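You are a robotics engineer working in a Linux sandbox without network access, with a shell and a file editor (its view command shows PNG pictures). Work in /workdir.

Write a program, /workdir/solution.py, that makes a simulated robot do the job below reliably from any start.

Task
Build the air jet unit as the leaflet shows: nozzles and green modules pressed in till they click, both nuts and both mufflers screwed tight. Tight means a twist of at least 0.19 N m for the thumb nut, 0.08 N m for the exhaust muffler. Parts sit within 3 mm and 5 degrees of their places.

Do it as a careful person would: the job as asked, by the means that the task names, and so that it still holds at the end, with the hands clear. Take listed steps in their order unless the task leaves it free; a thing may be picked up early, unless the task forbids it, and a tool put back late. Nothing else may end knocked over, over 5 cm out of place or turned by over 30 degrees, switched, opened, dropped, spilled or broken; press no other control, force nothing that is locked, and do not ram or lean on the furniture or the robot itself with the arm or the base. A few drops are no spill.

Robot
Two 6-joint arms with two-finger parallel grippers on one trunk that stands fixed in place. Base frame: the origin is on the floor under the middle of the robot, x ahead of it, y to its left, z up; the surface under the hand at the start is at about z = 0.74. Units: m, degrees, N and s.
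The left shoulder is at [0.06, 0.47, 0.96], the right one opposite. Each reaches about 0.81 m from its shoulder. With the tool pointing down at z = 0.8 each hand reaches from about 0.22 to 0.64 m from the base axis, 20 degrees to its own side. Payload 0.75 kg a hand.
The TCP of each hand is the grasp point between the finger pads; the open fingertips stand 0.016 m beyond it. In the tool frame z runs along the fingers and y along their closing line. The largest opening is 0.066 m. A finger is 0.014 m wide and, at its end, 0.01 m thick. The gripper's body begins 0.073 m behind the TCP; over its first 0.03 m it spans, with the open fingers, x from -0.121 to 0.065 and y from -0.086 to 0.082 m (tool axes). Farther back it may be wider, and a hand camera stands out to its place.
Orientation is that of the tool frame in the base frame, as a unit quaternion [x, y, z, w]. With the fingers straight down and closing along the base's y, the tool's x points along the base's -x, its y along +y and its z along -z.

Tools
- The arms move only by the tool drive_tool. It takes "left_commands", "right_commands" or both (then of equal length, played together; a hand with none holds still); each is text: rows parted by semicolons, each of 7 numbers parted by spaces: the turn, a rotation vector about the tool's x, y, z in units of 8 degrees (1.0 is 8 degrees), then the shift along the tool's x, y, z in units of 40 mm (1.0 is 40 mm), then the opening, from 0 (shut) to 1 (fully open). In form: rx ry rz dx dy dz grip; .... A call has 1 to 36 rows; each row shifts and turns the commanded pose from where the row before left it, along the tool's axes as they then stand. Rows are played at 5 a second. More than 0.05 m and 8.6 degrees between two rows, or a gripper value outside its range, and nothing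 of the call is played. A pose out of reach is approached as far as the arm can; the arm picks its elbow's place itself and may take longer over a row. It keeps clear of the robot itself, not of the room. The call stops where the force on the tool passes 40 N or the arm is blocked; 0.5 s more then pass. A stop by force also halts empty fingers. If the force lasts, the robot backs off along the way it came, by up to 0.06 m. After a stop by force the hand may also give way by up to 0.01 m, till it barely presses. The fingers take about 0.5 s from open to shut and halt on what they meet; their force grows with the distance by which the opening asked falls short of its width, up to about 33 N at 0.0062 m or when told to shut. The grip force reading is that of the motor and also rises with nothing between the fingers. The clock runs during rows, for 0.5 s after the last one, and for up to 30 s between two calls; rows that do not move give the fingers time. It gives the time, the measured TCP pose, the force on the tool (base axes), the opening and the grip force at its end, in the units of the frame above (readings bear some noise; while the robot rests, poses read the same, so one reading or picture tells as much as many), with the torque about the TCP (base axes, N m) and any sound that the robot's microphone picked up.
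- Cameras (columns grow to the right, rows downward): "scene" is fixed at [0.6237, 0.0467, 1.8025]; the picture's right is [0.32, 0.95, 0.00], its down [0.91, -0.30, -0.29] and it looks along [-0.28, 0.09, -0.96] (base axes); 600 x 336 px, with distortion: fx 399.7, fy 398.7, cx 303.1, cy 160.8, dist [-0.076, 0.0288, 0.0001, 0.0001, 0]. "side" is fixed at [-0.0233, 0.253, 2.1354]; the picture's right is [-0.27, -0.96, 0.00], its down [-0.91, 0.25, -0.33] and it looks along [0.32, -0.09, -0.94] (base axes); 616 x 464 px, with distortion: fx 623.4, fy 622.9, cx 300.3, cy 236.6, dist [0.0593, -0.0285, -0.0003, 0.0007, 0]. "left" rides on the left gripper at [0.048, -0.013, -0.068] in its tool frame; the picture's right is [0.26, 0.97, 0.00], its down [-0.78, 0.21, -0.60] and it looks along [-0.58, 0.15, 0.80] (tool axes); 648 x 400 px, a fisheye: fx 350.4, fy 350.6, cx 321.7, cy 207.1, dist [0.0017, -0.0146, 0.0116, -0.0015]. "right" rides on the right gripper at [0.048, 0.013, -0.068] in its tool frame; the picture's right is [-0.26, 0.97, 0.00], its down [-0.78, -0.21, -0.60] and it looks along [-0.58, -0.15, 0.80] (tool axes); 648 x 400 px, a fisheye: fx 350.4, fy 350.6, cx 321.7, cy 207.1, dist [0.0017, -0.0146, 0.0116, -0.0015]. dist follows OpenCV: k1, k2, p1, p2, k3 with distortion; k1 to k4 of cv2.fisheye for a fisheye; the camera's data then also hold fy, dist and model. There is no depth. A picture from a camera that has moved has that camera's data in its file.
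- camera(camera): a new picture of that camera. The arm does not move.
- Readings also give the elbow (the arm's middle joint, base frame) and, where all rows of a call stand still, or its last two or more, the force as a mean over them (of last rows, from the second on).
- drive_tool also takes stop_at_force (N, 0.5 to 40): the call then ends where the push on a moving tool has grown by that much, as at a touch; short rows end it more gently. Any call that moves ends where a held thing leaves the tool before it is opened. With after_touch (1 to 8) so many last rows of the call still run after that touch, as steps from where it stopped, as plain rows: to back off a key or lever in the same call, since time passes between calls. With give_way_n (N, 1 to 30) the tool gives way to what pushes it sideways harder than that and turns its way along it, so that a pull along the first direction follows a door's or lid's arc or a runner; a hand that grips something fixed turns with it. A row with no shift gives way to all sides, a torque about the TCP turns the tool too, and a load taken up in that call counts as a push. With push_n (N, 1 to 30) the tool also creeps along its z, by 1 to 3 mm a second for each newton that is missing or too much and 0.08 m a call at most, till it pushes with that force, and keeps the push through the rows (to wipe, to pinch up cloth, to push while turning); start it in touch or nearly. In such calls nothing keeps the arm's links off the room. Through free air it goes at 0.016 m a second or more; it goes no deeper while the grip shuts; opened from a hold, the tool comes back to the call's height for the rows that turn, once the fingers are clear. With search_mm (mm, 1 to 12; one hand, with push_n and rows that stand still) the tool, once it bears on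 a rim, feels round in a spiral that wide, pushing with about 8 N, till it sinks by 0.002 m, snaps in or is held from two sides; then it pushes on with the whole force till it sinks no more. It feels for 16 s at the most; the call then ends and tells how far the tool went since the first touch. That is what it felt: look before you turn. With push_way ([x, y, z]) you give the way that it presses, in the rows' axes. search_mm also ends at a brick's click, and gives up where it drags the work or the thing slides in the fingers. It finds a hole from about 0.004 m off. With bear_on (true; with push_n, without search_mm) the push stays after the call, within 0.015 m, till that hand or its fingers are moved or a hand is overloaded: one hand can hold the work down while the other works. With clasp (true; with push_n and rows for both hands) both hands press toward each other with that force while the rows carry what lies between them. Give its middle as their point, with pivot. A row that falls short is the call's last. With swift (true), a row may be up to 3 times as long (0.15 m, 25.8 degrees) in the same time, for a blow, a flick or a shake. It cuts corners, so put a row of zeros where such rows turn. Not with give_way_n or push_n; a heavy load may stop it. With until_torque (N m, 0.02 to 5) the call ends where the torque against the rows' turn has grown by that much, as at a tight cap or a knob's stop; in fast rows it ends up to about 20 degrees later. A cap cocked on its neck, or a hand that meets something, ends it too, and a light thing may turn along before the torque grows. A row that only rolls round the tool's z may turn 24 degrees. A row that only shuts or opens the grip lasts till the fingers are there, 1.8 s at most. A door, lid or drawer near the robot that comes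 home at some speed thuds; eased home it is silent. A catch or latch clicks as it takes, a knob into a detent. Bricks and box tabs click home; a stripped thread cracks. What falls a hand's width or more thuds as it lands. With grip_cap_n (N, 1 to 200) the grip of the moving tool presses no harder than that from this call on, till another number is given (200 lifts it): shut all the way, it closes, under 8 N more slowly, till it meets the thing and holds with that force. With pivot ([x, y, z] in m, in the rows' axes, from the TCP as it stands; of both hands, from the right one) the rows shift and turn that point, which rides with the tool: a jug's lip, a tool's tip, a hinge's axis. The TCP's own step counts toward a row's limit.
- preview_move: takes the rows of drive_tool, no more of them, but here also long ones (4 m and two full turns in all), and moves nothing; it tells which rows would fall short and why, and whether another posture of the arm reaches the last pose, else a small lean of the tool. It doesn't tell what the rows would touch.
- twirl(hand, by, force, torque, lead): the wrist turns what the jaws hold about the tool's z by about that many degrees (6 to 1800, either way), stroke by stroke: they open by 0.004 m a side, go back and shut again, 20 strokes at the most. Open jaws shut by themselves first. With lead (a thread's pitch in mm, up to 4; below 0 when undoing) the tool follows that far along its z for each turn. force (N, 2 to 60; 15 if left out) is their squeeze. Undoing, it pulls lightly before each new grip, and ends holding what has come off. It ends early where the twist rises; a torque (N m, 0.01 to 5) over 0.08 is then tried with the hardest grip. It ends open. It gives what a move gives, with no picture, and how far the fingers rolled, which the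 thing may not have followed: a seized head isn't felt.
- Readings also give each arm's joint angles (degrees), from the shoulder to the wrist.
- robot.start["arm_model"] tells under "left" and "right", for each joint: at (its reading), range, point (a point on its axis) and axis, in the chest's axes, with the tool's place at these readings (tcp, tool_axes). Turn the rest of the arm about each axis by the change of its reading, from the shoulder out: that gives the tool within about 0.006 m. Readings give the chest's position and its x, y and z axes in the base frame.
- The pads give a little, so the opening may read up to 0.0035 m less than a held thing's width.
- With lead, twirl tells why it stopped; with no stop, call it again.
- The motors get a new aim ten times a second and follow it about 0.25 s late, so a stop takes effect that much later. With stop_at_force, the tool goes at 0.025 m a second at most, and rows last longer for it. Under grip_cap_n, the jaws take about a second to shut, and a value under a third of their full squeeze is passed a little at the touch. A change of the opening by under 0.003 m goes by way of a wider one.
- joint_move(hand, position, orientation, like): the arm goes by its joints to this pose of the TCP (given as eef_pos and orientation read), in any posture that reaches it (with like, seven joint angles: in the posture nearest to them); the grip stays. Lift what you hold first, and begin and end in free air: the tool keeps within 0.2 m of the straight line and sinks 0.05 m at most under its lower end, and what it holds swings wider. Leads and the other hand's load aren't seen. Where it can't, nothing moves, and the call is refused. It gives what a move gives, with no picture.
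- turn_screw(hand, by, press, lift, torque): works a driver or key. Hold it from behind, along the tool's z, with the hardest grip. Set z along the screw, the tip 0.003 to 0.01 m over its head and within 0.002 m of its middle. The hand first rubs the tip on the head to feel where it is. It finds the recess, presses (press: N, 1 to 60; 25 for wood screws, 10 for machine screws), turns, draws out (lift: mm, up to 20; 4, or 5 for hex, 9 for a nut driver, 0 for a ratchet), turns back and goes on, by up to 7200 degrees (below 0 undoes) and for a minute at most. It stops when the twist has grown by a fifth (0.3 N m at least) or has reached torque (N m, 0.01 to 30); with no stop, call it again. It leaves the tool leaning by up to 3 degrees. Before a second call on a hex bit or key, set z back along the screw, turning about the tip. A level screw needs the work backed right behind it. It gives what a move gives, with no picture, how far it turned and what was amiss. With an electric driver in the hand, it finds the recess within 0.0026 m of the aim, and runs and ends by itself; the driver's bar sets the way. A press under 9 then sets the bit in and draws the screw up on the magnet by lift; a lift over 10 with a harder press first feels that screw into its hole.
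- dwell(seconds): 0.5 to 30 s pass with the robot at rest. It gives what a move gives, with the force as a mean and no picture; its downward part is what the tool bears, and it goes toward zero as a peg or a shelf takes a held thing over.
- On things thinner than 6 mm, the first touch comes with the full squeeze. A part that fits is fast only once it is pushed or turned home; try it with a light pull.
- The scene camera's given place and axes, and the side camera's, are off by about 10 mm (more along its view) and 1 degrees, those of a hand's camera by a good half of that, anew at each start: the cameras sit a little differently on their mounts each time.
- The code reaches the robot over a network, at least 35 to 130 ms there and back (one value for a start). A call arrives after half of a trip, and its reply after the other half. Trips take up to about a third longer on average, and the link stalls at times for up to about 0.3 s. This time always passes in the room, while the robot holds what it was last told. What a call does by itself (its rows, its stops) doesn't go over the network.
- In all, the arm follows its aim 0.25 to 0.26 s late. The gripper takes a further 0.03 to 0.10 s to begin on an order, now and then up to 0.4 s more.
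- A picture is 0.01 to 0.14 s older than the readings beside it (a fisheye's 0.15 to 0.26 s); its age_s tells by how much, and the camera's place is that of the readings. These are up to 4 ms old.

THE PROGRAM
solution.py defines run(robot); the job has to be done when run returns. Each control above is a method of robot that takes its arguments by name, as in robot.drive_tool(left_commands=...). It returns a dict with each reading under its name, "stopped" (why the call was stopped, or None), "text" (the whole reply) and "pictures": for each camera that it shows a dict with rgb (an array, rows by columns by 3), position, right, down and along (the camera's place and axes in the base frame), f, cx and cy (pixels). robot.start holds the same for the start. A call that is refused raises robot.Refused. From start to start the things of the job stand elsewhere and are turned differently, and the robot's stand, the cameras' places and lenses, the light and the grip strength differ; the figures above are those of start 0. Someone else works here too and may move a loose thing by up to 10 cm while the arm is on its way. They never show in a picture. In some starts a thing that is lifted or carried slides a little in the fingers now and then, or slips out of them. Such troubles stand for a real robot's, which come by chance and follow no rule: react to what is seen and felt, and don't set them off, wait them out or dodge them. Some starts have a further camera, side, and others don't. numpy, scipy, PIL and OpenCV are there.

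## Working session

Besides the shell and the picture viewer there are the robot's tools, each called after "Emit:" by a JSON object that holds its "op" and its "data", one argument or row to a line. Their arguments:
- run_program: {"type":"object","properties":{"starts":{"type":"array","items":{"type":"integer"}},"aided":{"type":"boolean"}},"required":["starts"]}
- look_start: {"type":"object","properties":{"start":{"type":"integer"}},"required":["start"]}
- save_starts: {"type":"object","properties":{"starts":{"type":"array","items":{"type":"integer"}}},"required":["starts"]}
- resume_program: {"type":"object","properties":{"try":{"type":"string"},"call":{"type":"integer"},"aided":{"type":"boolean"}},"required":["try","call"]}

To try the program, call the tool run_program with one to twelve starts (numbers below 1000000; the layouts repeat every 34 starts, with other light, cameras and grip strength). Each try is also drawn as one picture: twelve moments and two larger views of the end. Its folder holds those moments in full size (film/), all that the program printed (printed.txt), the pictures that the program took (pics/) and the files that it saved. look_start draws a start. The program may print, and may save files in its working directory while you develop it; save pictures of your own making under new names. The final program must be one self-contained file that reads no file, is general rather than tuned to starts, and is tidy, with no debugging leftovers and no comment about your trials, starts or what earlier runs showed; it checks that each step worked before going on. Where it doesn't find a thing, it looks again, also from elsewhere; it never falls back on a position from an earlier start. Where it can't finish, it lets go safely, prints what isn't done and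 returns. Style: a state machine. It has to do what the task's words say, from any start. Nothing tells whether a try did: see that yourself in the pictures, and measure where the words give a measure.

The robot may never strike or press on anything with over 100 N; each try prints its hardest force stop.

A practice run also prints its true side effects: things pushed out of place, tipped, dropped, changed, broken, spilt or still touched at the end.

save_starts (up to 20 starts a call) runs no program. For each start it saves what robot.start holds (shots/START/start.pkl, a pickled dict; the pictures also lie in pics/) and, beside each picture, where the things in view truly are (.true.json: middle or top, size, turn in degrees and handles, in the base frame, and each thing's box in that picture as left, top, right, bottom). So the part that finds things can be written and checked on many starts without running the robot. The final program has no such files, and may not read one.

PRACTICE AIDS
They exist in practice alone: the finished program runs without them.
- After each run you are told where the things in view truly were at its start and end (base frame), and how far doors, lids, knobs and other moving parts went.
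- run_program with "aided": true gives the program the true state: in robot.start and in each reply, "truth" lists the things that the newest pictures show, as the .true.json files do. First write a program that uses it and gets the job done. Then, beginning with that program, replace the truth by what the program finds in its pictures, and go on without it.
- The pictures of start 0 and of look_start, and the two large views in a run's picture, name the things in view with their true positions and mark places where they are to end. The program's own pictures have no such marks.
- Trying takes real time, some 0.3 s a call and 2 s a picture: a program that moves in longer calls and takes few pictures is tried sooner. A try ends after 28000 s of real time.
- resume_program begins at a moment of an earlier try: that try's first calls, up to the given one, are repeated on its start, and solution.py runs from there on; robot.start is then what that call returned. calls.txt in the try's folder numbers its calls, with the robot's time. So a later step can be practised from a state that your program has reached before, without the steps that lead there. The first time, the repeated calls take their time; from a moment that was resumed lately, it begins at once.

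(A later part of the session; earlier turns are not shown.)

Emit:
{"op": "run_program", "data": {
  "starts": [158,149,150,152,155,156,157,159,160,161,162,164]
}}

```text
start 158: the program ran to its end; ended at 1667 s after 1011 calls; force stops 0; side effects: none; picture: runs/029_start158/film.png
truly, at the start (base frame, m): valve manifold middle [0.293, 0.192, 0.773], turned -92.0 degrees; solenoid valve middle [0.349, 0.431, 0.756], turned 49.0 degrees; solenoid valve middle [0.469, 0.553, 0.756], turned 163.0 degrees; solenoid valve middle [0.231, 0.431, 0.756], turned 14.0 degrees; solenoid valve middle [0.321, 0.511, 0.756], turned -135.0 degrees; clamp bar middle [0.451, 0.351, 0.745], turned -71.0 degrees; driver module middle [0.286, -0.009, 0.764], turned -102.0 degrees; air nozzle middle [0.34, -0.021, 0.763], turned 168.0 degrees; driver module middle [0.277, -0.055, 0.764], turned -102.0 degrees; air nozzle middle [0.331, -0.066, 0.763], turned 168.0 degrees; driver module middle [0.268, -0.1, 0.764], turned -102.0 degrees; air nozzle middle [0.322, -0.111, 0.763], turned 168.0 degrees; driver module middle [0.258, -0.145, 0.764], turned -102.0 degrees; air nozzle middle [0.312, -0.156, 0.763], turned 168.0 degrees; thumb nut middle [0.561, 0.286, 0.748], turned -44.0 degrees; exhaust muffler middle [0.385, -0.053, 0.765], turned 168.0 degrees
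truly, at the end (base frame, m): valve manifold middle [0.293, 0.192, 0.773], turned -92.0 degrees; solenoid valve middle [0.298, 0.212, 0.777], turned -91.0 degrees; solenoid valve middle [0.297, 0.17, 0.777], turned -92.0 degrees; solenoid valve middle [0.295, 0.128, 0.777], turned -92.0 degrees; solenoid valve middle [0.299, 0.254, 0.777], turned -92.0 degrees; clamp bar middle [0.31, 0.191, 0.79], turned -92.0 degrees; driver module middle [0.24, 0.256, 0.78], turned 89.0 degrees; air nozzle middle [0.355, 0.253, 0.783], turned -167.0 degrees; driver module middle [0.239, 0.214, 0.78], turned 88.0 degrees; air nozzle middle [0.354, 0.211, 0.782], turned -152.0 degrees; driver module middle [0.238, 0.172, 0.78], turned 88.0 degrees; air nozzle middle [0.352, 0.169, 0.783], turned 163.0 degrees; driver module middle [0.237, 0.13, 0.78], turned 88.0 degrees; air nozzle middle [0.351, 0.127, 0.782], turned -122.0 degrees; thumb nut middle [0.312, 0.296, 0.803], turned 129.0 degrees; exhaust muffler middle [0.25, 0.309, 0.781], turned 58.0 degrees
END calls 1011 t 1666.8 pics 167 left 0

start 149: the program ran to its end; ended at 1789 s after 988 calls; force stops 0; side effects: none; picture: runs/029_start149/film.png
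truly, at the start (base frame, m): valve manifold middle [0.331, 0.143, 0.773], turned -94.0 degrees; solenoid valve middle [0.346, 0.366, 0.756], turned 79.0 degrees; solenoid valve middle [0.267, 0.481, 0.756], turned -86.0 degrees; solenoid valve middle [0.256, 0.391, 0.756], turned 37.0 degrees; solenoid valve middle [0.468, 0.052, 0.756], turned -69.0 degrees; clamp bar middle [0.5, 0.298, 0.745], turned 111.0 degrees; driver module middle [0.32, -0.092, 0.764], turned -80.0 degrees; air nozzle middle [0.374, -0.083, 0.763], turned -170.0 degrees; driver module middle [0.328, -0.138, 0.764], turned -80.0 degrees; air nozzle middle [0.382, -0.128, 0.763], turned -170.0 degrees; driver module middle [0.335, -0.183, 0.764], turned -80.0 degrees; air nozzle middle [0.39, -0.174, 0.763], turned -170.0 degrees; driver module middle [0.343, -0.228, 0.764], turned -80.0 degrees; air nozzle middle [0.397, -0.219, 0.763], turned -170.0 degrees; thumb nut middle [0.565, -0.099, 0.748], turned 148.0 degrees; exhaust muffler middle [0.427, -0.097, 0.765], turned -170.0 degrees
truly, at the end (base frame, m): valve manifold middle [0.33, 0.142, 0.773], turned -94.0 degrees; solenoid valve middle [0.336, 0.163, 0.777], turned -94.0 degrees; solenoid valve middle [0.339, 0.205, 0.777], turned -94.0 degrees; solenoid valve middle [0.33, 0.08, 0.777], turned -95.0 degrees; solenoid valve middle [0.333, 0.122, 0.777], turned -94.0 degrees; clamp bar middle [0.347, 0.141, 0.79], turned 86.0 degrees; driver module middle [0.281, 0.209, 0.78], turned -95.0 degrees; air nozzle middle [0.395, 0.201, 0.782], turned 177.0 degrees; driver module middle [0.277, 0.167, 0.78], turned -95.0 degrees; air nozzle middle [0.392, 0.159, 0.782], turned 146.0 degrees; driver module middle [0.274, 0.125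, 0.78], turned -95.0 degrees; air nozzle middle [0.389, 0.117, 0.782], turned -169.0 degrees; driver module middle [0.271, 0.084, 0.78], turned 86.0 degrees; air nozzle middle [0.386, 0.075, 0.782], turned -139.0 degrees; thumb nut middle [0.339, 0.037, 0.803], turned 178.0 degrees; exhaust muffler middle [0.292, 0.262, 0.781], turned -139.0 degrees
END calls 988 t 1788.7 pics 195 left 0

start 150: the program ran to its end; ended at 1622 s after 1031 calls; force stops 0; side effects: none; picture: runs/029_start150/film.png
truly, at the start (base frame, m): valve manifold middle [0.333, 0.158, 0.773], turned -105.0 degrees; solenoid valve middle [0.502, 0.229, 0.756], turned -93.0 degrees; solenoid valve middle [0.36, 0.449, 0.756], turned -101.0 degrees; solenoid valve middle [0.454, 0.445, 0.756], turned 178.0 degrees; solenoid valve middle [0.385, 0.516, 0.756], turned -53.0 degrees; clamp bar middle [0.569, 0.292, 0.745], turned -94.0 degrees; driver module middle [0.328, -0.056, 0.764], turned -88.0 degrees; air nozzle middle [0.383, -0.053, 0.763], turned -178.0 degrees; driver module middle [0.33, -0.102, 0.764], turned -88.0 degrees; air nozzle middle [0.384, -0.099, 0.763], turned -178.0 degrees; driver module middle [0.331, -0.148, 0.764], turned -88.0 degrees; air nozzle middle [0.386, -0.145, 0.763], turned -178.0 degrees; driver module middle [0.333, -0.194, 0.764], turned -88.0 degrees; air nozzle middle [0.388, -0.191, 0.763], turned -178.0 degrees; thumb nut middle [0.483, 0.074, 0.748], turned 21.0 degrees; exhaust muffler middle [0.433, -0.074, 0.765], turned -178.0 degrees
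truly, at the end (base frame, m): valve manifold middle [0.333, 0.158, 0.773], turned -105.0 degrees; solenoid valve middle [0.321, 0.096, 0.777], turned -105.0 degrees; solenoid valve middle [0.353, 0.218, 0.777], turned -104.0 degrees; solenoid valve middle [0.332, 0.137, 0.777], turned -105.0 degrees; solenoid valve middle [0.343, 0.178, 0.777], turned -105.0 degrees; clamp bar middle [0.349, 0.157, 0.812], turned 76.0 degrees; driver module middle [0.328, -0.056, 0.764], turned -88.0 degrees; air nozzle middle [0.407, 0.204, 0.783], turned -135.0 degrees; driver module middle [0.329, -0.101, 0.764], turned -88.0 degrees; air nozzle middle [0.396, 0.163, 0.783], turned 165.0 degrees; driver module middle [0.331, -0.147, 0.764], turned -88.0 degrees; air nozzle middle [0.386, 0.123, 0.783], turned -178.0 degrees; driver module middle [0.333, -0.193, 0.764], turned -88.0 degrees; air nozzle middle [0.375, 0.082, 0.783], turned -103.0 degrees; thumb nut middle [0.483, 0.074, 0.748], turned 21.0 degrees; exhaust muffler middle [0.433, -0.075, 0.765], turned -178.0 degrees
SETBACK call 423 sink_bar the bar did not go onto its studs
SETBACK call 483 sink_bar the bar did not go onto its studs
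SETBACK call 545 sink_bar the bar did not go onto its studs
SETBACK call 594 sink_bar the bar did not go onto its studs
SETBACK call 662 sink_bar the bar did not go onto its studs
SETBACK call 730 sink_bar the bar did not go onto its studs
SETBACK call 787 sink_bar the bar did not go onto its studs
SETBACK call 849 sink_bar the bar did not go onto its studs
SETBACK call 911 sink_bar the bar did not go onto its studs
SETBACK call 962 sink_bar the bar did not go onto its studs
SETBACK call 1025 sink_bar the bar did not go onto its studs
Stopped, since the bar did not go onto its studs. Not done: fit bar, fit nut, fit nut, run down nut, tighten nut, tighten nut, tighten nut, fit module, fit module, fit module, fit module, fit muffler, fit muffler, tighten muffler, tighten muffler.
END calls 1031 t 1621.5 pics 178 left 15

start 152: the program ran to its end; ended at 1819 s after 1044 calls; force stops 0; side effects: none; picture: runs/029_start152/film.png
truly, at the start (base frame, m): valve manifold middle [0.346, 0.166, 0.773], turned -74.0 degrees; solenoid valve middle [0.528, 0.427, 0.756], turned 22.0 degrees; solenoid valve middle [0.44, 0.364, 0.756], turned 44.0 degrees; solenoid valve middle [0.513, 0.019, 0.756], turned -47.0 degrees; solenoid valve middle [0.332, 0.426, 0.756], turned -105.0 degrees; clamp bar middle [0.461, 0.529, 0.745], turned 175.0 degrees; driver module middle [0.282, -0.11, 0.764], turned -60.0 degrees; air nozzle middle [0.33, -0.083, 0.763], turned -150.0 degrees; driver module middle [0.305, -0.15, 0.764], turned -60.0 degrees; air nozzle middle [0.352, -0.123, 0.763], turned -150.0 degrees; driver module middle [0.328, -0.19, 0.764], turned -60.0 degrees; air nozzle middle [0.375, -0.163, 0.763], turned -150.0 degrees; driver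 module middle [0.35, -0.23, 0.764], turned -60.0 degrees; air nozzle middle [0.398, -0.203, 0.763], turned -150.0 degrees; thumb nut middle [0.519, 0.251, 0.748], turned 115.0 degrees; exhaust muffler middle [0.384, -0.078, 0.765], turned -150.0 degrees
truly, at the end (base frame, m): valve manifold middle [0.345, 0.166, 0.773], turned -74.0 degrees; solenoid valve middle [0.355, 0.147, 0.777], turned -76.0 degrees; solenoid valve middle [0.344, 0.187, 0.777], turned -74.0 degrees; solenoid valve middle [0.366, 0.106, 0.777], turned -75.0 degrees; solenoid valve middle [0.332, 0.227, 0.777], turned -74.0 degrees; clamp bar middle [0.361, 0.169, 0.79], turned 106.0 degrees; driver module middle [0.275, 0.211, 0.78], turned -75.0 degrees; air nozzle middle [0.386, 0.242, 0.783], turned -90.0 degrees; driver module middle [0.287, 0.171, 0.78], turned -75.0 degrees; air nozzle middle [0.397, 0.202, 0.782], turned 136.0 degrees; driver module middle [0.298, 0.13, 0.78], turned -74.0 degrees; air nozzle middle [0.409, 0.162, 0.783], turned 165.0 degrees; driver module middle [0.31, 0.09, 0.78], turned 106.0 degrees; air nozzle middle [0.42, 0.121, 0.783], turned -90.0 degrees; thumb nut middle [0.332, 0.271, 0.803], turned -136.0 degrees; exhaust muffler middle [0.268, 0.264, 0.781], turned 121.0 degrees
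END calls 1044 t 1819.4 pics 191 left 0

start 155: the program ran to its end; ended at 2034 s after 1110 calls; force stops 1, the hardest at 40 N; side effects: none; picture: runs/029_start155/film.png
truly, at the start (base frame, m): valve manifold middle [0.404, 0.169, 0.773], turned -65.0 degrees; solenoid valve middle [0.338, 0.406, 0.756], turned -52.0 degrees; solenoid valve middle [0.339, 0.514, 0.756], turned -88.0 degrees; solenoid valve middle [0.506, 0.503, 0.756], turned -50.0 degrees; solenoid valve middle [0.53, 0.417, 0.756], turned 68.0 degrees; clamp bar middle [0.58, 0.218, 0.745], turned 86.0 degrees; driver module middle [0.351, -0.057, 0.764], turned -97.0 degrees; air nozzle middle [0.405, -0.064, 0.763], turned 173.0 degrees; driver module middle [0.345, -0.102, 0.764], turned -97.0 degrees; air nozzle middle [0.4, -0.109, 0.763], turned 173.0 degrees; driver module middle [0.339, -0.148, 0.764], turned -97.0 degrees; air nozzle middle [0.394, -0.155, 0.763], turned 173.0 degrees; driver module middle [0.333, -0.193, 0.764], turned -97.0 degrees; air nozzle middle [0.388, -0.2, 0.763], turned 173.0 degrees; thumb nut middle [0.636, -0.09, 0.748], turned -156.0 degrees; exhaust muffler middle [0.452, -0.093, 0.765], turned 173.0 degrees
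truly, at the end (base frame, m): valve manifold middle [0.403, 0.168, 0.773], turned -65.0 degrees; solenoid valve middle [0.398, 0.188, 0.777], turned -65.0 degrees; solenoid valve middle [0.381, 0.227, 0.777], turned -65.0 degrees; solenoid valve middle [0.416, 0.15, 0.777], turned -65.0 degrees; solenoid valve middle [0.434, 0.112, 0.777], turned -65.0 degrees; clamp bar middle [0.418, 0.174, 0.79], turned 115.0 degrees; driver module middle [0.327, 0.202, 0.78], turned -65.0 degrees; air nozzle middle [0.431, 0.25, 0.783], turned 175.0 degrees; driver module middle [0.345, 0.164, 0.78], turned -65.0 degrees; air nozzle middle [0.449, 0.212, 0.783], turned 158.0 degrees; driver module middle [0.363, 0.126, 0.78], turned -65.0 degrees; air nozzle middle [0.44, 0.2, 0.768], turned 50.0 degrees; driver module middle [0.38, 0.087, 0.78], turned -65.0 degrees; air nozzle middle [0.484, 0.136, 0.783], turned -124.0 degrees; thumb nut middle [0.462, 0.079, 0.803], turned -167.0 degrees; exhaust muffler middle [0.312, 0.253, 0.781], turned -155.0 degrees
SETBACK call 202 click the nozzle did not go into its seat
SETBACK call 220 click the nozzle did not go into its seat
SETBACK call 236 click the nozzle did not go into its seat
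SETBACK call 251 click the nozzle did not go into its seat
SETBACK call 265 click the nozzle did not go into its seat
SETBACK call 780 click the module did not go into its seat
Not seen in its seat at the end: a nozzle
Not seen in its seat at the end: a muffler
END calls 1110 t 2034.3 pics 217 left 0

start 156: the program ran to its end; ended at 1750 s after 924 calls; force stops 0; side effects: none; picture: runs/029_start156/film.png
truly, at the start (base frame, m): valve manifold middle [0.345, 0.143, 0.773], turned 86.0 degrees; solenoid valve middle [0.413, 0.533, 0.756], turned 21.0 degrees; solenoid valve middle [0.308, 0.363, 0.756], turned 150.0 degrees; solenoid valve middle [0.389, 0.35, 0.756], turned -40.0 degrees; solenoid valve middle [0.465, 0.464, 0.756], turned -1.0 degrees; clamp bar middle [0.523, 0.249, 0.745], turned -78.0 degrees; driver module middle [0.34, -0.044, 0.764], turned -93.0 degrees; air nozzle middle [0.395, -0.046, 0.763], turned 177.0 degrees; driver module middle [0.338, -0.09, 0.764], turned -93.0 degrees; air nozzle middle [0.393, -0.092, 0.763], turned 177.0 degrees; driver module middle [0.335, -0.135, 0.764], turned -93.0 degrees; air nozzle middle [0.39, -0.138, 0.763], turned 177.0 degrees; driver module middle [0.333, -0.181, 0.764], turned -93.0 degrees; air nozzle middle [0.388, -0.184, 0.763], turned 177.0 degrees; thumb nut middle [0.596, 0.236, 0.748], turned 69.0 degrees; exhaust muffler middle [0.444, -0.072, 0.765], turned 177.0 degrees
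truly, at the end (base frame, m): valve manifold middle [0.345, 0.143, 0.773], turned 86.0 degrees; solenoid valve middle [0.343, 0.164, 0.777], turned 86.0 degrees; solenoid valve middle [0.337, 0.08, 0.777], turned 86.0 degrees; solenoid valve middle [0.34, 0.122, 0.777], turned 86.0 degrees; solenoid valve middle [0.346, 0.206, 0.777], turned 86.0 degrees; clamp bar middle [0.329, 0.144, 0.79], turned -94.0 degrees; driver module middle [0.396, 0.076, 0.78], turned -94.0 degrees; air nozzle middle [0.281, 0.084, 0.783], turned 147.0 degrees; driver module middle [0.399, 0.118, 0.78], turned -93.0 degrees; air nozzle middle [0.284, 0.126, 0.783], turned 56.0 degrees; driver module middle [0.402, 0.16, 0.78], turned -94.0 degrees; air nozzle middle [0.287, 0.168, 0.783], turned 25.0 degrees; driver module middle [0.405, 0.202, 0.78], turned -94.0 degrees; air nozzle middle [0.29, 0.21, 0.782], turned 129.0 degrees; thumb nut middle [0.322, 0.039, 0.803], turned 60.0 degrees; exhaust muffler middle [0.384, 0.024, 0.781], turned -169.0 degrees
SETBACK call 258 approach the valve is not where it was
END calls 924 t 1749.6 pics 175 left 0

start 157: the program ran to its end; ended at 1964 s after 1078 calls; force stops 0; side effects: none; picture: runs/029_start157/film.png
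truly, at the start (base frame, m): valve manifold middle [0.398, 0.196, 0.773], turned -95.0 degrees; solenoid valve middle [0.398, 0.409, 0.756], turned -62.0 degrees; solenoid valve middle [0.502, 0.535, 0.756], turned -132.0 degrees; solenoid valve middle [0.596, 0.297, 0.756], turned 114.0 degrees; solenoid valve middle [0.599, 0.42, 0.756], turned -36.0 degrees; clamp bar middle [0.569, 0.122, 0.745], turned -113.0 degrees; driver module middle [0.346, 0.007, 0.764], turned -94.0 degrees; air nozzle middle [0.401, 0.003, 0.763], turned 176.0 degrees; driver module middle [0.343, -0.039, 0.764], turned -94.0 degrees; air nozzle middle [0.398, -0.043, 0.763], turned 176.0 degrees; driver module middle [0.34, -0.085, 0.764], turned -94.0 degrees; air nozzle middle [0.395, -0.089, 0.763], turned 176.0 degrees; driver module middle [0.336, -0.131, 0.764], turned -94.0 degrees; air nozzle middle [0.391, -0.135, 0.763], turned 176.0 degrees; thumb nut middle [0.44, -0.222, 0.748], turned -18.0 degrees; exhaust muffler middle [0.449, -0.024, 0.765], turned 176.0 degrees
truly, at the end (base frame, m): valve manifold middle [0.397, 0.196, 0.773], turned -94.0 degrees; solenoid valve middle [0.406, 0.258, 0.777], turned -95.0 degrees; solenoid valve middle [0.403, 0.216, 0.777], turned -94.0 degrees; solenoid valve middle [0.396, 0.133, 0.777], turned -95.0 degrees; solenoid valve middle [0.4, 0.174, 0.777], turned -93.0 degrees; clamp bar middle [0.413, 0.194, 0.79], turned 86.0 degrees; driver module middle [0.348, 0.263, 0.78], turned -95.0 degrees; air nozzle middle [0.462, 0.254, 0.782], turned -155.0 degrees; driver module middle [0.344, 0.221, 0.78], turned -94.0 degrees; air nozzle middle [0.459, 0.212, 0.783], turned 145.0 degrees; driver module middle [0.341, 0.179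, 0.78], turned -94.0 degrees; air nozzle middle [0.455, 0.171, 0.783], turned 54.0 degrees; driver module middle [0.338, 0.138, 0.78], turned 86.0 degrees; air nozzle middle [0.452, 0.129, 0.782], turned 144.0 degrees; thumb nut middle [0.421, 0.3, 0.803], turned -40.0 degrees; exhaust muffler middle [0.359, 0.315, 0.781], turned -109.0 degrees
SETBACK call 333 haul the bar is not where it was
SETBACK call 419 sink_bar the bar did not go onto its studs
SETBACK call 565 lift the nut has left the fingers
END calls 1078 t 1963.7 pics 210 left 0

start 159: the program ran to its end; ended at 1805 s after 1008 calls; force stops 0; side effects: none; picture: runs/029_start159/film.png
truly, at the start (base frame, m): valve manifold middle [0.378, 0.141, 0.773], turned -86.0 degrees; solenoid valve middle [0.313, 0.482, 0.756], turned -134.0 degrees; solenoid valve middle [0.516, 0.446, 0.756], turned 21.0 degrees; solenoid valve middle [0.532, 0.316, 0.756], turned 33.0 degrees; solenoid valve middle [0.444, 0.401, 0.756], turned 24.0 degrees; clamp bar middle [0.616, 0.029, 0.745], turned -71.0 degrees; driver module middle [0.384, -0.086, 0.764], turned -92.0 degrees; air nozzle middle [0.439, -0.088, 0.763], turned 178.0 degrees; driver module middle [0.382, -0.132, 0.764], turned -92.0 degrees; air nozzle middle [0.437, -0.134, 0.763], turned 178.0 degrees; driver module middle [0.381, -0.178, 0.764], turned -92.0 degrees; air nozzle middle [0.436, -0.18, 0.763], turned 178.0 degrees; driver module middle [0.379, -0.224, 0.764], turned -92.0 degrees; air nozzle middle [0.434, -0.226, 0.763], turned 178.0 degrees; thumb nut middle [0.635, 0.318, 0.748], turned 63.0 degrees; exhaust muffler middle [0.488, -0.113, 0.765], turned 178.0 degrees
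truly, at the end (base frame, m): valve manifold middle [0.377, 0.141, 0.773], turned -86.0 degrees; solenoid valve middle [0.377, 0.204, 0.777], turned -86.0 degrees; solenoid valve middle [0.382, 0.12, 0.777], turned -85.0 degrees; solenoid valve middle [0.386, 0.078, 0.777], turned -87.0 degrees; solenoid valve middle [0.38, 0.162, 0.777], turned -86.0 degrees; clamp bar middle [0.392, 0.142, 0.79], turned -86.0 degrees; driver module middle [0.318, 0.2, 0.78], turned -86.0 degrees; air nozzle middle [0.432, 0.208, 0.783], turned 166.0 degrees; driver module middle [0.321, 0.158, 0.78], turned -86.0 degrees; air nozzle middle [0.435, 0.166, 0.783], turned 154.0 degrees; driver module middle [0.324, 0.116, 0.78], turned -86.0 degrees; air nozzle middle [0.438, 0.124, 0.782], turned 153.0 degrees; driver module middle [0.327, 0.074, 0.78], turned -86.0 degrees; air nozzle middle [0.441, 0.082, 0.783], turned -145.0 degrees; thumb nut middle [0.385, 0.247, 0.803], turned 46.0 degrees; exhaust muffler middle [0.322, 0.253, 0.781], turned -142.0 degrees
SETBACK call 471 lift the nut has left the fingers
END calls 1008 t 1804.8 pics 197 left 0

start 160: the program ran to its end; ended at 1978 s after 1096 calls; force stops 0; side effects: none; picture: runs/029_start160/film.png
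truly, at the start (base frame, m): valve manifold middle [0.317, 0.168, 0.773], turned -83.0 degrees; solenoid valve middle [0.487, 0.415, 0.756], turned -2.0 degrees; solenoid valve middle [0.42, 0.453, 0.756], turned 33.0 degrees; solenoid valve middle [0.321, 0.567, 0.756], turned 110.0 degrees; solenoid valve middle [0.386, 0.363, 0.756], turned -38.0 degrees; clamp bar middle [0.55, 0.147, 0.745], turned -77.0 degrees; driver module middle [0.331, -0.118, 0.764], turned -59.0 degrees; air nozzle middle [0.378, -0.089, 0.763], turned -149.0 degrees; driver module middle [0.355, -0.157, 0.764], turned -59.0 degrees; air nozzle middle [0.402, -0.129, 0.763], turned -149.0 degrees; driver module middle [0.379, -0.196, 0.764], turned -59.0 degrees; air nozzle middle [0.426, -0.168, 0.763], turned -149.0 degrees; driver module middle [0.403, -0.236, 0.764], turned -59.0 degrees; air nozzle middle [0.45, -0.207, 0.763], turned -149.0 degrees; thumb nut middle [0.471, 0.266, 0.748], turned 99.0 degrees; exhaust muffler middle [0.432, -0.083, 0.765], turned -149.0 degrees
truly, at the end (base frame, m): valve manifold middle [0.316, 0.168, 0.773], turned -83.0 degrees; solenoid valve middle [0.323, 0.148, 0.777], turned -83.0 degrees; solenoid valve middle [0.318, 0.189, 0.777], turned -83.0 degrees; solenoid valve middle [0.328, 0.106, 0.777], turned -83.0 degrees; solenoid valve middle [0.313, 0.232, 0.777], turned -83.0 degrees; clamp bar middle [0.332, 0.171, 0.79], turned -83.0 degrees; driver module middle [0.254, 0.224, 0.78], turned 97.0 degrees; air nozzle middle [0.368, 0.238, 0.783], turned 171.0 degrees; driver module middle [0.259, 0.182, 0.78], turned 97.0 degrees; air nozzle middle [0.373, 0.197, 0.783], turned 156.0 degrees; driver module middle [0.265,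 0.141, 0.78], turned -83.0 degrees; air nozzle middle [0.378, 0.155, 0.783], turned 157.0 degrees; driver module middle [0.27, 0.099, 0.78], turned -83.0 degrees; air nozzle middle [0.384, 0.113, 0.783], turned -114.0 degrees; thumb nut middle [0.319, 0.275, 0.803], turned 70.0 degrees; exhaust muffler middle [0.255, 0.278, 0.781], turned 112.0 degrees
END calls 1096 t 1977.5 pics 197 left 0

start 161: the program ran to its end; ended at 1777 s after 1045 calls; force stops 0; side effects: none; picture: runs/029_start161/film.png
truly, at the start (base frame, m): valve manifold middle [0.426, 0.185, 0.773], turned -78.0 degrees; solenoid valve middle [0.441, 0.545, 0.756], turned 41.0 degrees; solenoid valve middle [0.402, 0.466, 0.756], turned -139.0 degrees; solenoid valve middle [0.508, 0.405, 0.756], turned -16.0 degrees; solenoid valve middle [0.592, 0.442, 0.756], turned 82.0 degrees; clamp bar middle [0.596, 0.185, 0.745], turned -75.0 degrees; driver module middle [0.449, -0.078, 0.764], turned -68.0 degrees; air nozzle middle [0.501, -0.058, 0.763], turned -158.0 degrees; driver module middle [0.466, -0.121, 0.764], turned -68.0 degrees; air nozzle middle [0.518, -0.101, 0.763], turned -158.0 degrees; driver module middle [0.483, -0.164, 0.764], turned -68.0 degrees; air nozzle middle [0.534, -0.144, 0.763], turned -158.0 degrees; driver module middle [0.5, -0.207, 0.764], turned -68.0 degrees; air nozzle middle [0.551, -0.186, 0.763], turned -158.0 degrees; thumb nut middle [0.683, 0.227, 0.748], turned -123.0 degrees; exhaust muffler middle [0.556, -0.061, 0.765], turned -158.0 degrees
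truly, at the end (base frame, m): valve manifold middle [0.426, 0.185, 0.773], turned -78.0 degrees; solenoid valve middle [0.426, 0.207, 0.777], turned -78.0 degrees; solenoid valve middle [0.417, 0.247, 0.777], turned -78.0 degrees; solenoid valve middle [0.434, 0.166, 0.777], turned -78.0 degrees; solenoid valve middle [0.443, 0.125, 0.777], turned -78.0 degrees; clamp bar middle [0.442, 0.189, 0.79], turned -78.0 degrees; driver module middle [0.36, 0.235, 0.78], turned -78.0 degrees; air nozzle middle [0.471, 0.259, 0.782], turned -93.0 degrees; driver module middle [0.368, 0.194, 0.78], turned -78.0 degrees; air nozzle middle [0.48, 0.218, 0.783], turned 162.0 degrees; driver module middle [0.377, 0.153, 0.78], turned -78.0 degrees; air nozzle middle [0.489, 0.177, 0.783], turned 162.0 degrees; driver module middle [0.386, 0.112, 0.78], turned 103.0 degrees; air nozzle middle [0.498, 0.136, 0.783], turned -122.0 degrees; thumb nut middle [0.464, 0.086, 0.803], turned -140.0 degrees; exhaust muffler middle [0.355, 0.289, 0.781], turned -108.0 degrees
SETBACK call 827 approach the module is not where it was
END calls 1045 t 1777.0 pics 196 left 0

start 162: the program ran to its end; ended at 1789 s after 895 calls; force stops 0; side effects: none; picture: runs/029_start162/film.png
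truly, at the start (base frame, m): valve manifold middle [0.436, 0.151, 0.773], turned -104.0 degrees; solenoid valve middle [0.446, 0.364, 0.756], turned 43.0 degrees; solenoid valve middle [0.407, 0.459, 0.756], turned 121.0 degrees; solenoid valve middle [0.525, 0.492, 0.756], turned -64.0 degrees; solenoid valve middle [0.55, 0.388, 0.756], turned 20.0 degrees; clamp bar middle [0.624, 0.374, 0.745], turned -82.0 degrees; driver module middle [0.398, -0.058, 0.764], turned -126.0 degrees; air nozzle middle [0.443, -0.09, 0.763], turned 144.0 degrees; driver module middle [0.371, -0.095, 0.764], turned -126.0 degrees; air nozzle middle [0.416, -0.127, 0.763], turned 144.0 degrees; driver module middle [0.344, -0.133, 0.764], turned -126.0 degrees; air nozzle middle [0.389, -0.165, 0.763], turned 144.0 degrees; driver module middle [0.318, -0.17, 0.764], turned -126.0 degrees; air nozzle middle [0.362, -0.202, 0.763], turned 144.0 degrees; thumb nut middle [0.608, -0.107, 0.748], turned 21.0 degrees; exhaust muffler middle [0.47, -0.138, 0.765], turned 144.0 degrees
truly, at the end (base frame, m): valve manifold middle [0.436, 0.151, 0.773], turned -104.0 degrees; solenoid valve middle [0.445, 0.171, 0.777], turned -104.0 degrees; solenoid valve middle [0.455, 0.212, 0.777], turned -104.0 degrees; solenoid valve middle [0.436, 0.13, 0.777], turned -104.0 degrees; solenoid valve middle [0.425, 0.09, 0.777], turned -104.0 degrees; clamp bar middle [0.452, 0.148, 0.79], turned -104.0 degrees; driver module middle [0.398, -0.059, 0.764], turned -126.0 degrees; air nozzle middle [0.509, 0.198, 0.783], turned 165.0 degrees; driver module middle [0.371, -0.096, 0.764], turned -126.0 degrees; air nozzle middle [0.499, 0.158, 0.783], turned 105.0 degrees; driver module middle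 [0.344, -0.133, 0.764], turned -126.0 degrees; air nozzle middle [0.489, 0.117, 0.783], turned 114.0 degrees; driver module middle [0.317, -0.171, 0.764], turned -126.0 degrees; air nozzle middle [0.48, 0.076, 0.783], turned -163.0 degrees; thumb nut middle [0.219, -0.048, 0.057], turned 50.0 degrees; exhaust muffler middle [0.469, -0.139, 0.765], turned 144.0 degrees
SETBACK call 356 approach the valve is not where it was
SETBACK call 510 lift the nut has left the fingers
SETBACK call 575 retrieve the nut was not found
SETBACK call 680 retrieve the nut was not found
SETBACK call 787 retrieve the nut was not found
SETBACK call 892 retrieve the nut was not found
Stopped, since the nut was not found. Not done: fit nut, run down nut, tighten nut, tighten nut, tighten nut, fit module, fit module, fit module, fit module, fit muffler, fit muffler, tighten muffler, tighten muffler.
END calls 895 t 1789.1 pics 210 left 13

start 164: the program ran to its end; ended at 1911 s after 1053 calls; force stops 0; side effects: none; picture: runs/029_start164/film.png
truly, at the start (base frame, m): valve manifold middle [0.374, 0.17, 0.773], turned -84.0 degrees; solenoid valve middle [0.542, 0.528, 0.756], turned -52.0 degrees; solenoid valve middle [0.59, 0.358, 0.756], turned 83.0 degrees; solenoid valve middle [0.361, 0.425, 0.756], turned 12.0 degrees; solenoid valve middle [0.444, 0.459, 0.756], turned 166.0 degrees; clamp bar middle [0.489, 0.155, 0.745], turned -89.0 degrees; driver module middle [0.448, -0.055, 0.764], turned -83.0 degrees; air nozzle middle [0.502, -0.048, 0.763], turned -173.0 degrees; driver module middle [0.453, -0.101, 0.764], turned -83.0 degrees; air nozzle middle [0.508, -0.094, 0.763], turned -173.0 degrees; driver module middle [0.459, -0.146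, 0.764], turned -83.0 degrees; air nozzle middle [0.513, -0.14, 0.763], turned -173.0 degrees; driver module middle [0.464, -0.192, 0.764], turned -83.0 degrees; air nozzle middle [0.519, -0.185, 0.763], turned -173.0 degrees; thumb nut middle [0.623, 0.084, 0.748], turned -33.0 degrees; exhaust muffler middle [0.555, -0.065, 0.765], turned -173.0 degrees
truly, at the end (base frame, m): valve manifold middle [0.372, 0.17, 0.773], turned -85.0 degrees; solenoid valve middle [0.378, 0.15, 0.777], turned -85.0 degrees; solenoid valve middle [0.382, 0.108, 0.777], turned -85.0 degrees; solenoid valve middle [0.37, 0.234, 0.777], turned -85.0 degrees; solenoid valve middle [0.374, 0.192, 0.777], turned -85.0 degrees; clamp bar middle [0.388, 0.172, 0.79], turned -85.0 degrees; driver module middle [0.312, 0.228, 0.78], turned -85.0 degrees; air nozzle middle [0.426, 0.239, 0.783], turned -137.0 degrees; driver module middle [0.316, 0.186, 0.78], turned -85.0 degrees; air nozzle middle [0.43, 0.197, 0.783], turned 156.0 degrees; driver module middle [0.319, 0.144, 0.78], turned -85.0 degrees; air nozzle middle [0.434, 0.155, 0.783], turned 154.0 degrees; driver module middle [0.324, 0.102, 0.78], turned 95.0 degrees; air nozzle middle [0.438, 0.114, 0.782], turned -145.0 degrees; thumb nut middle [0.378, 0.277, 0.803], turned -66.0 degrees; exhaust muffler middle [0.314, 0.281, 0.781], turned -129.0 degrees
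SETBACK call 457 approach the nut is not where it was
END calls 1053 t 1910.6 pics 199 left 0
```

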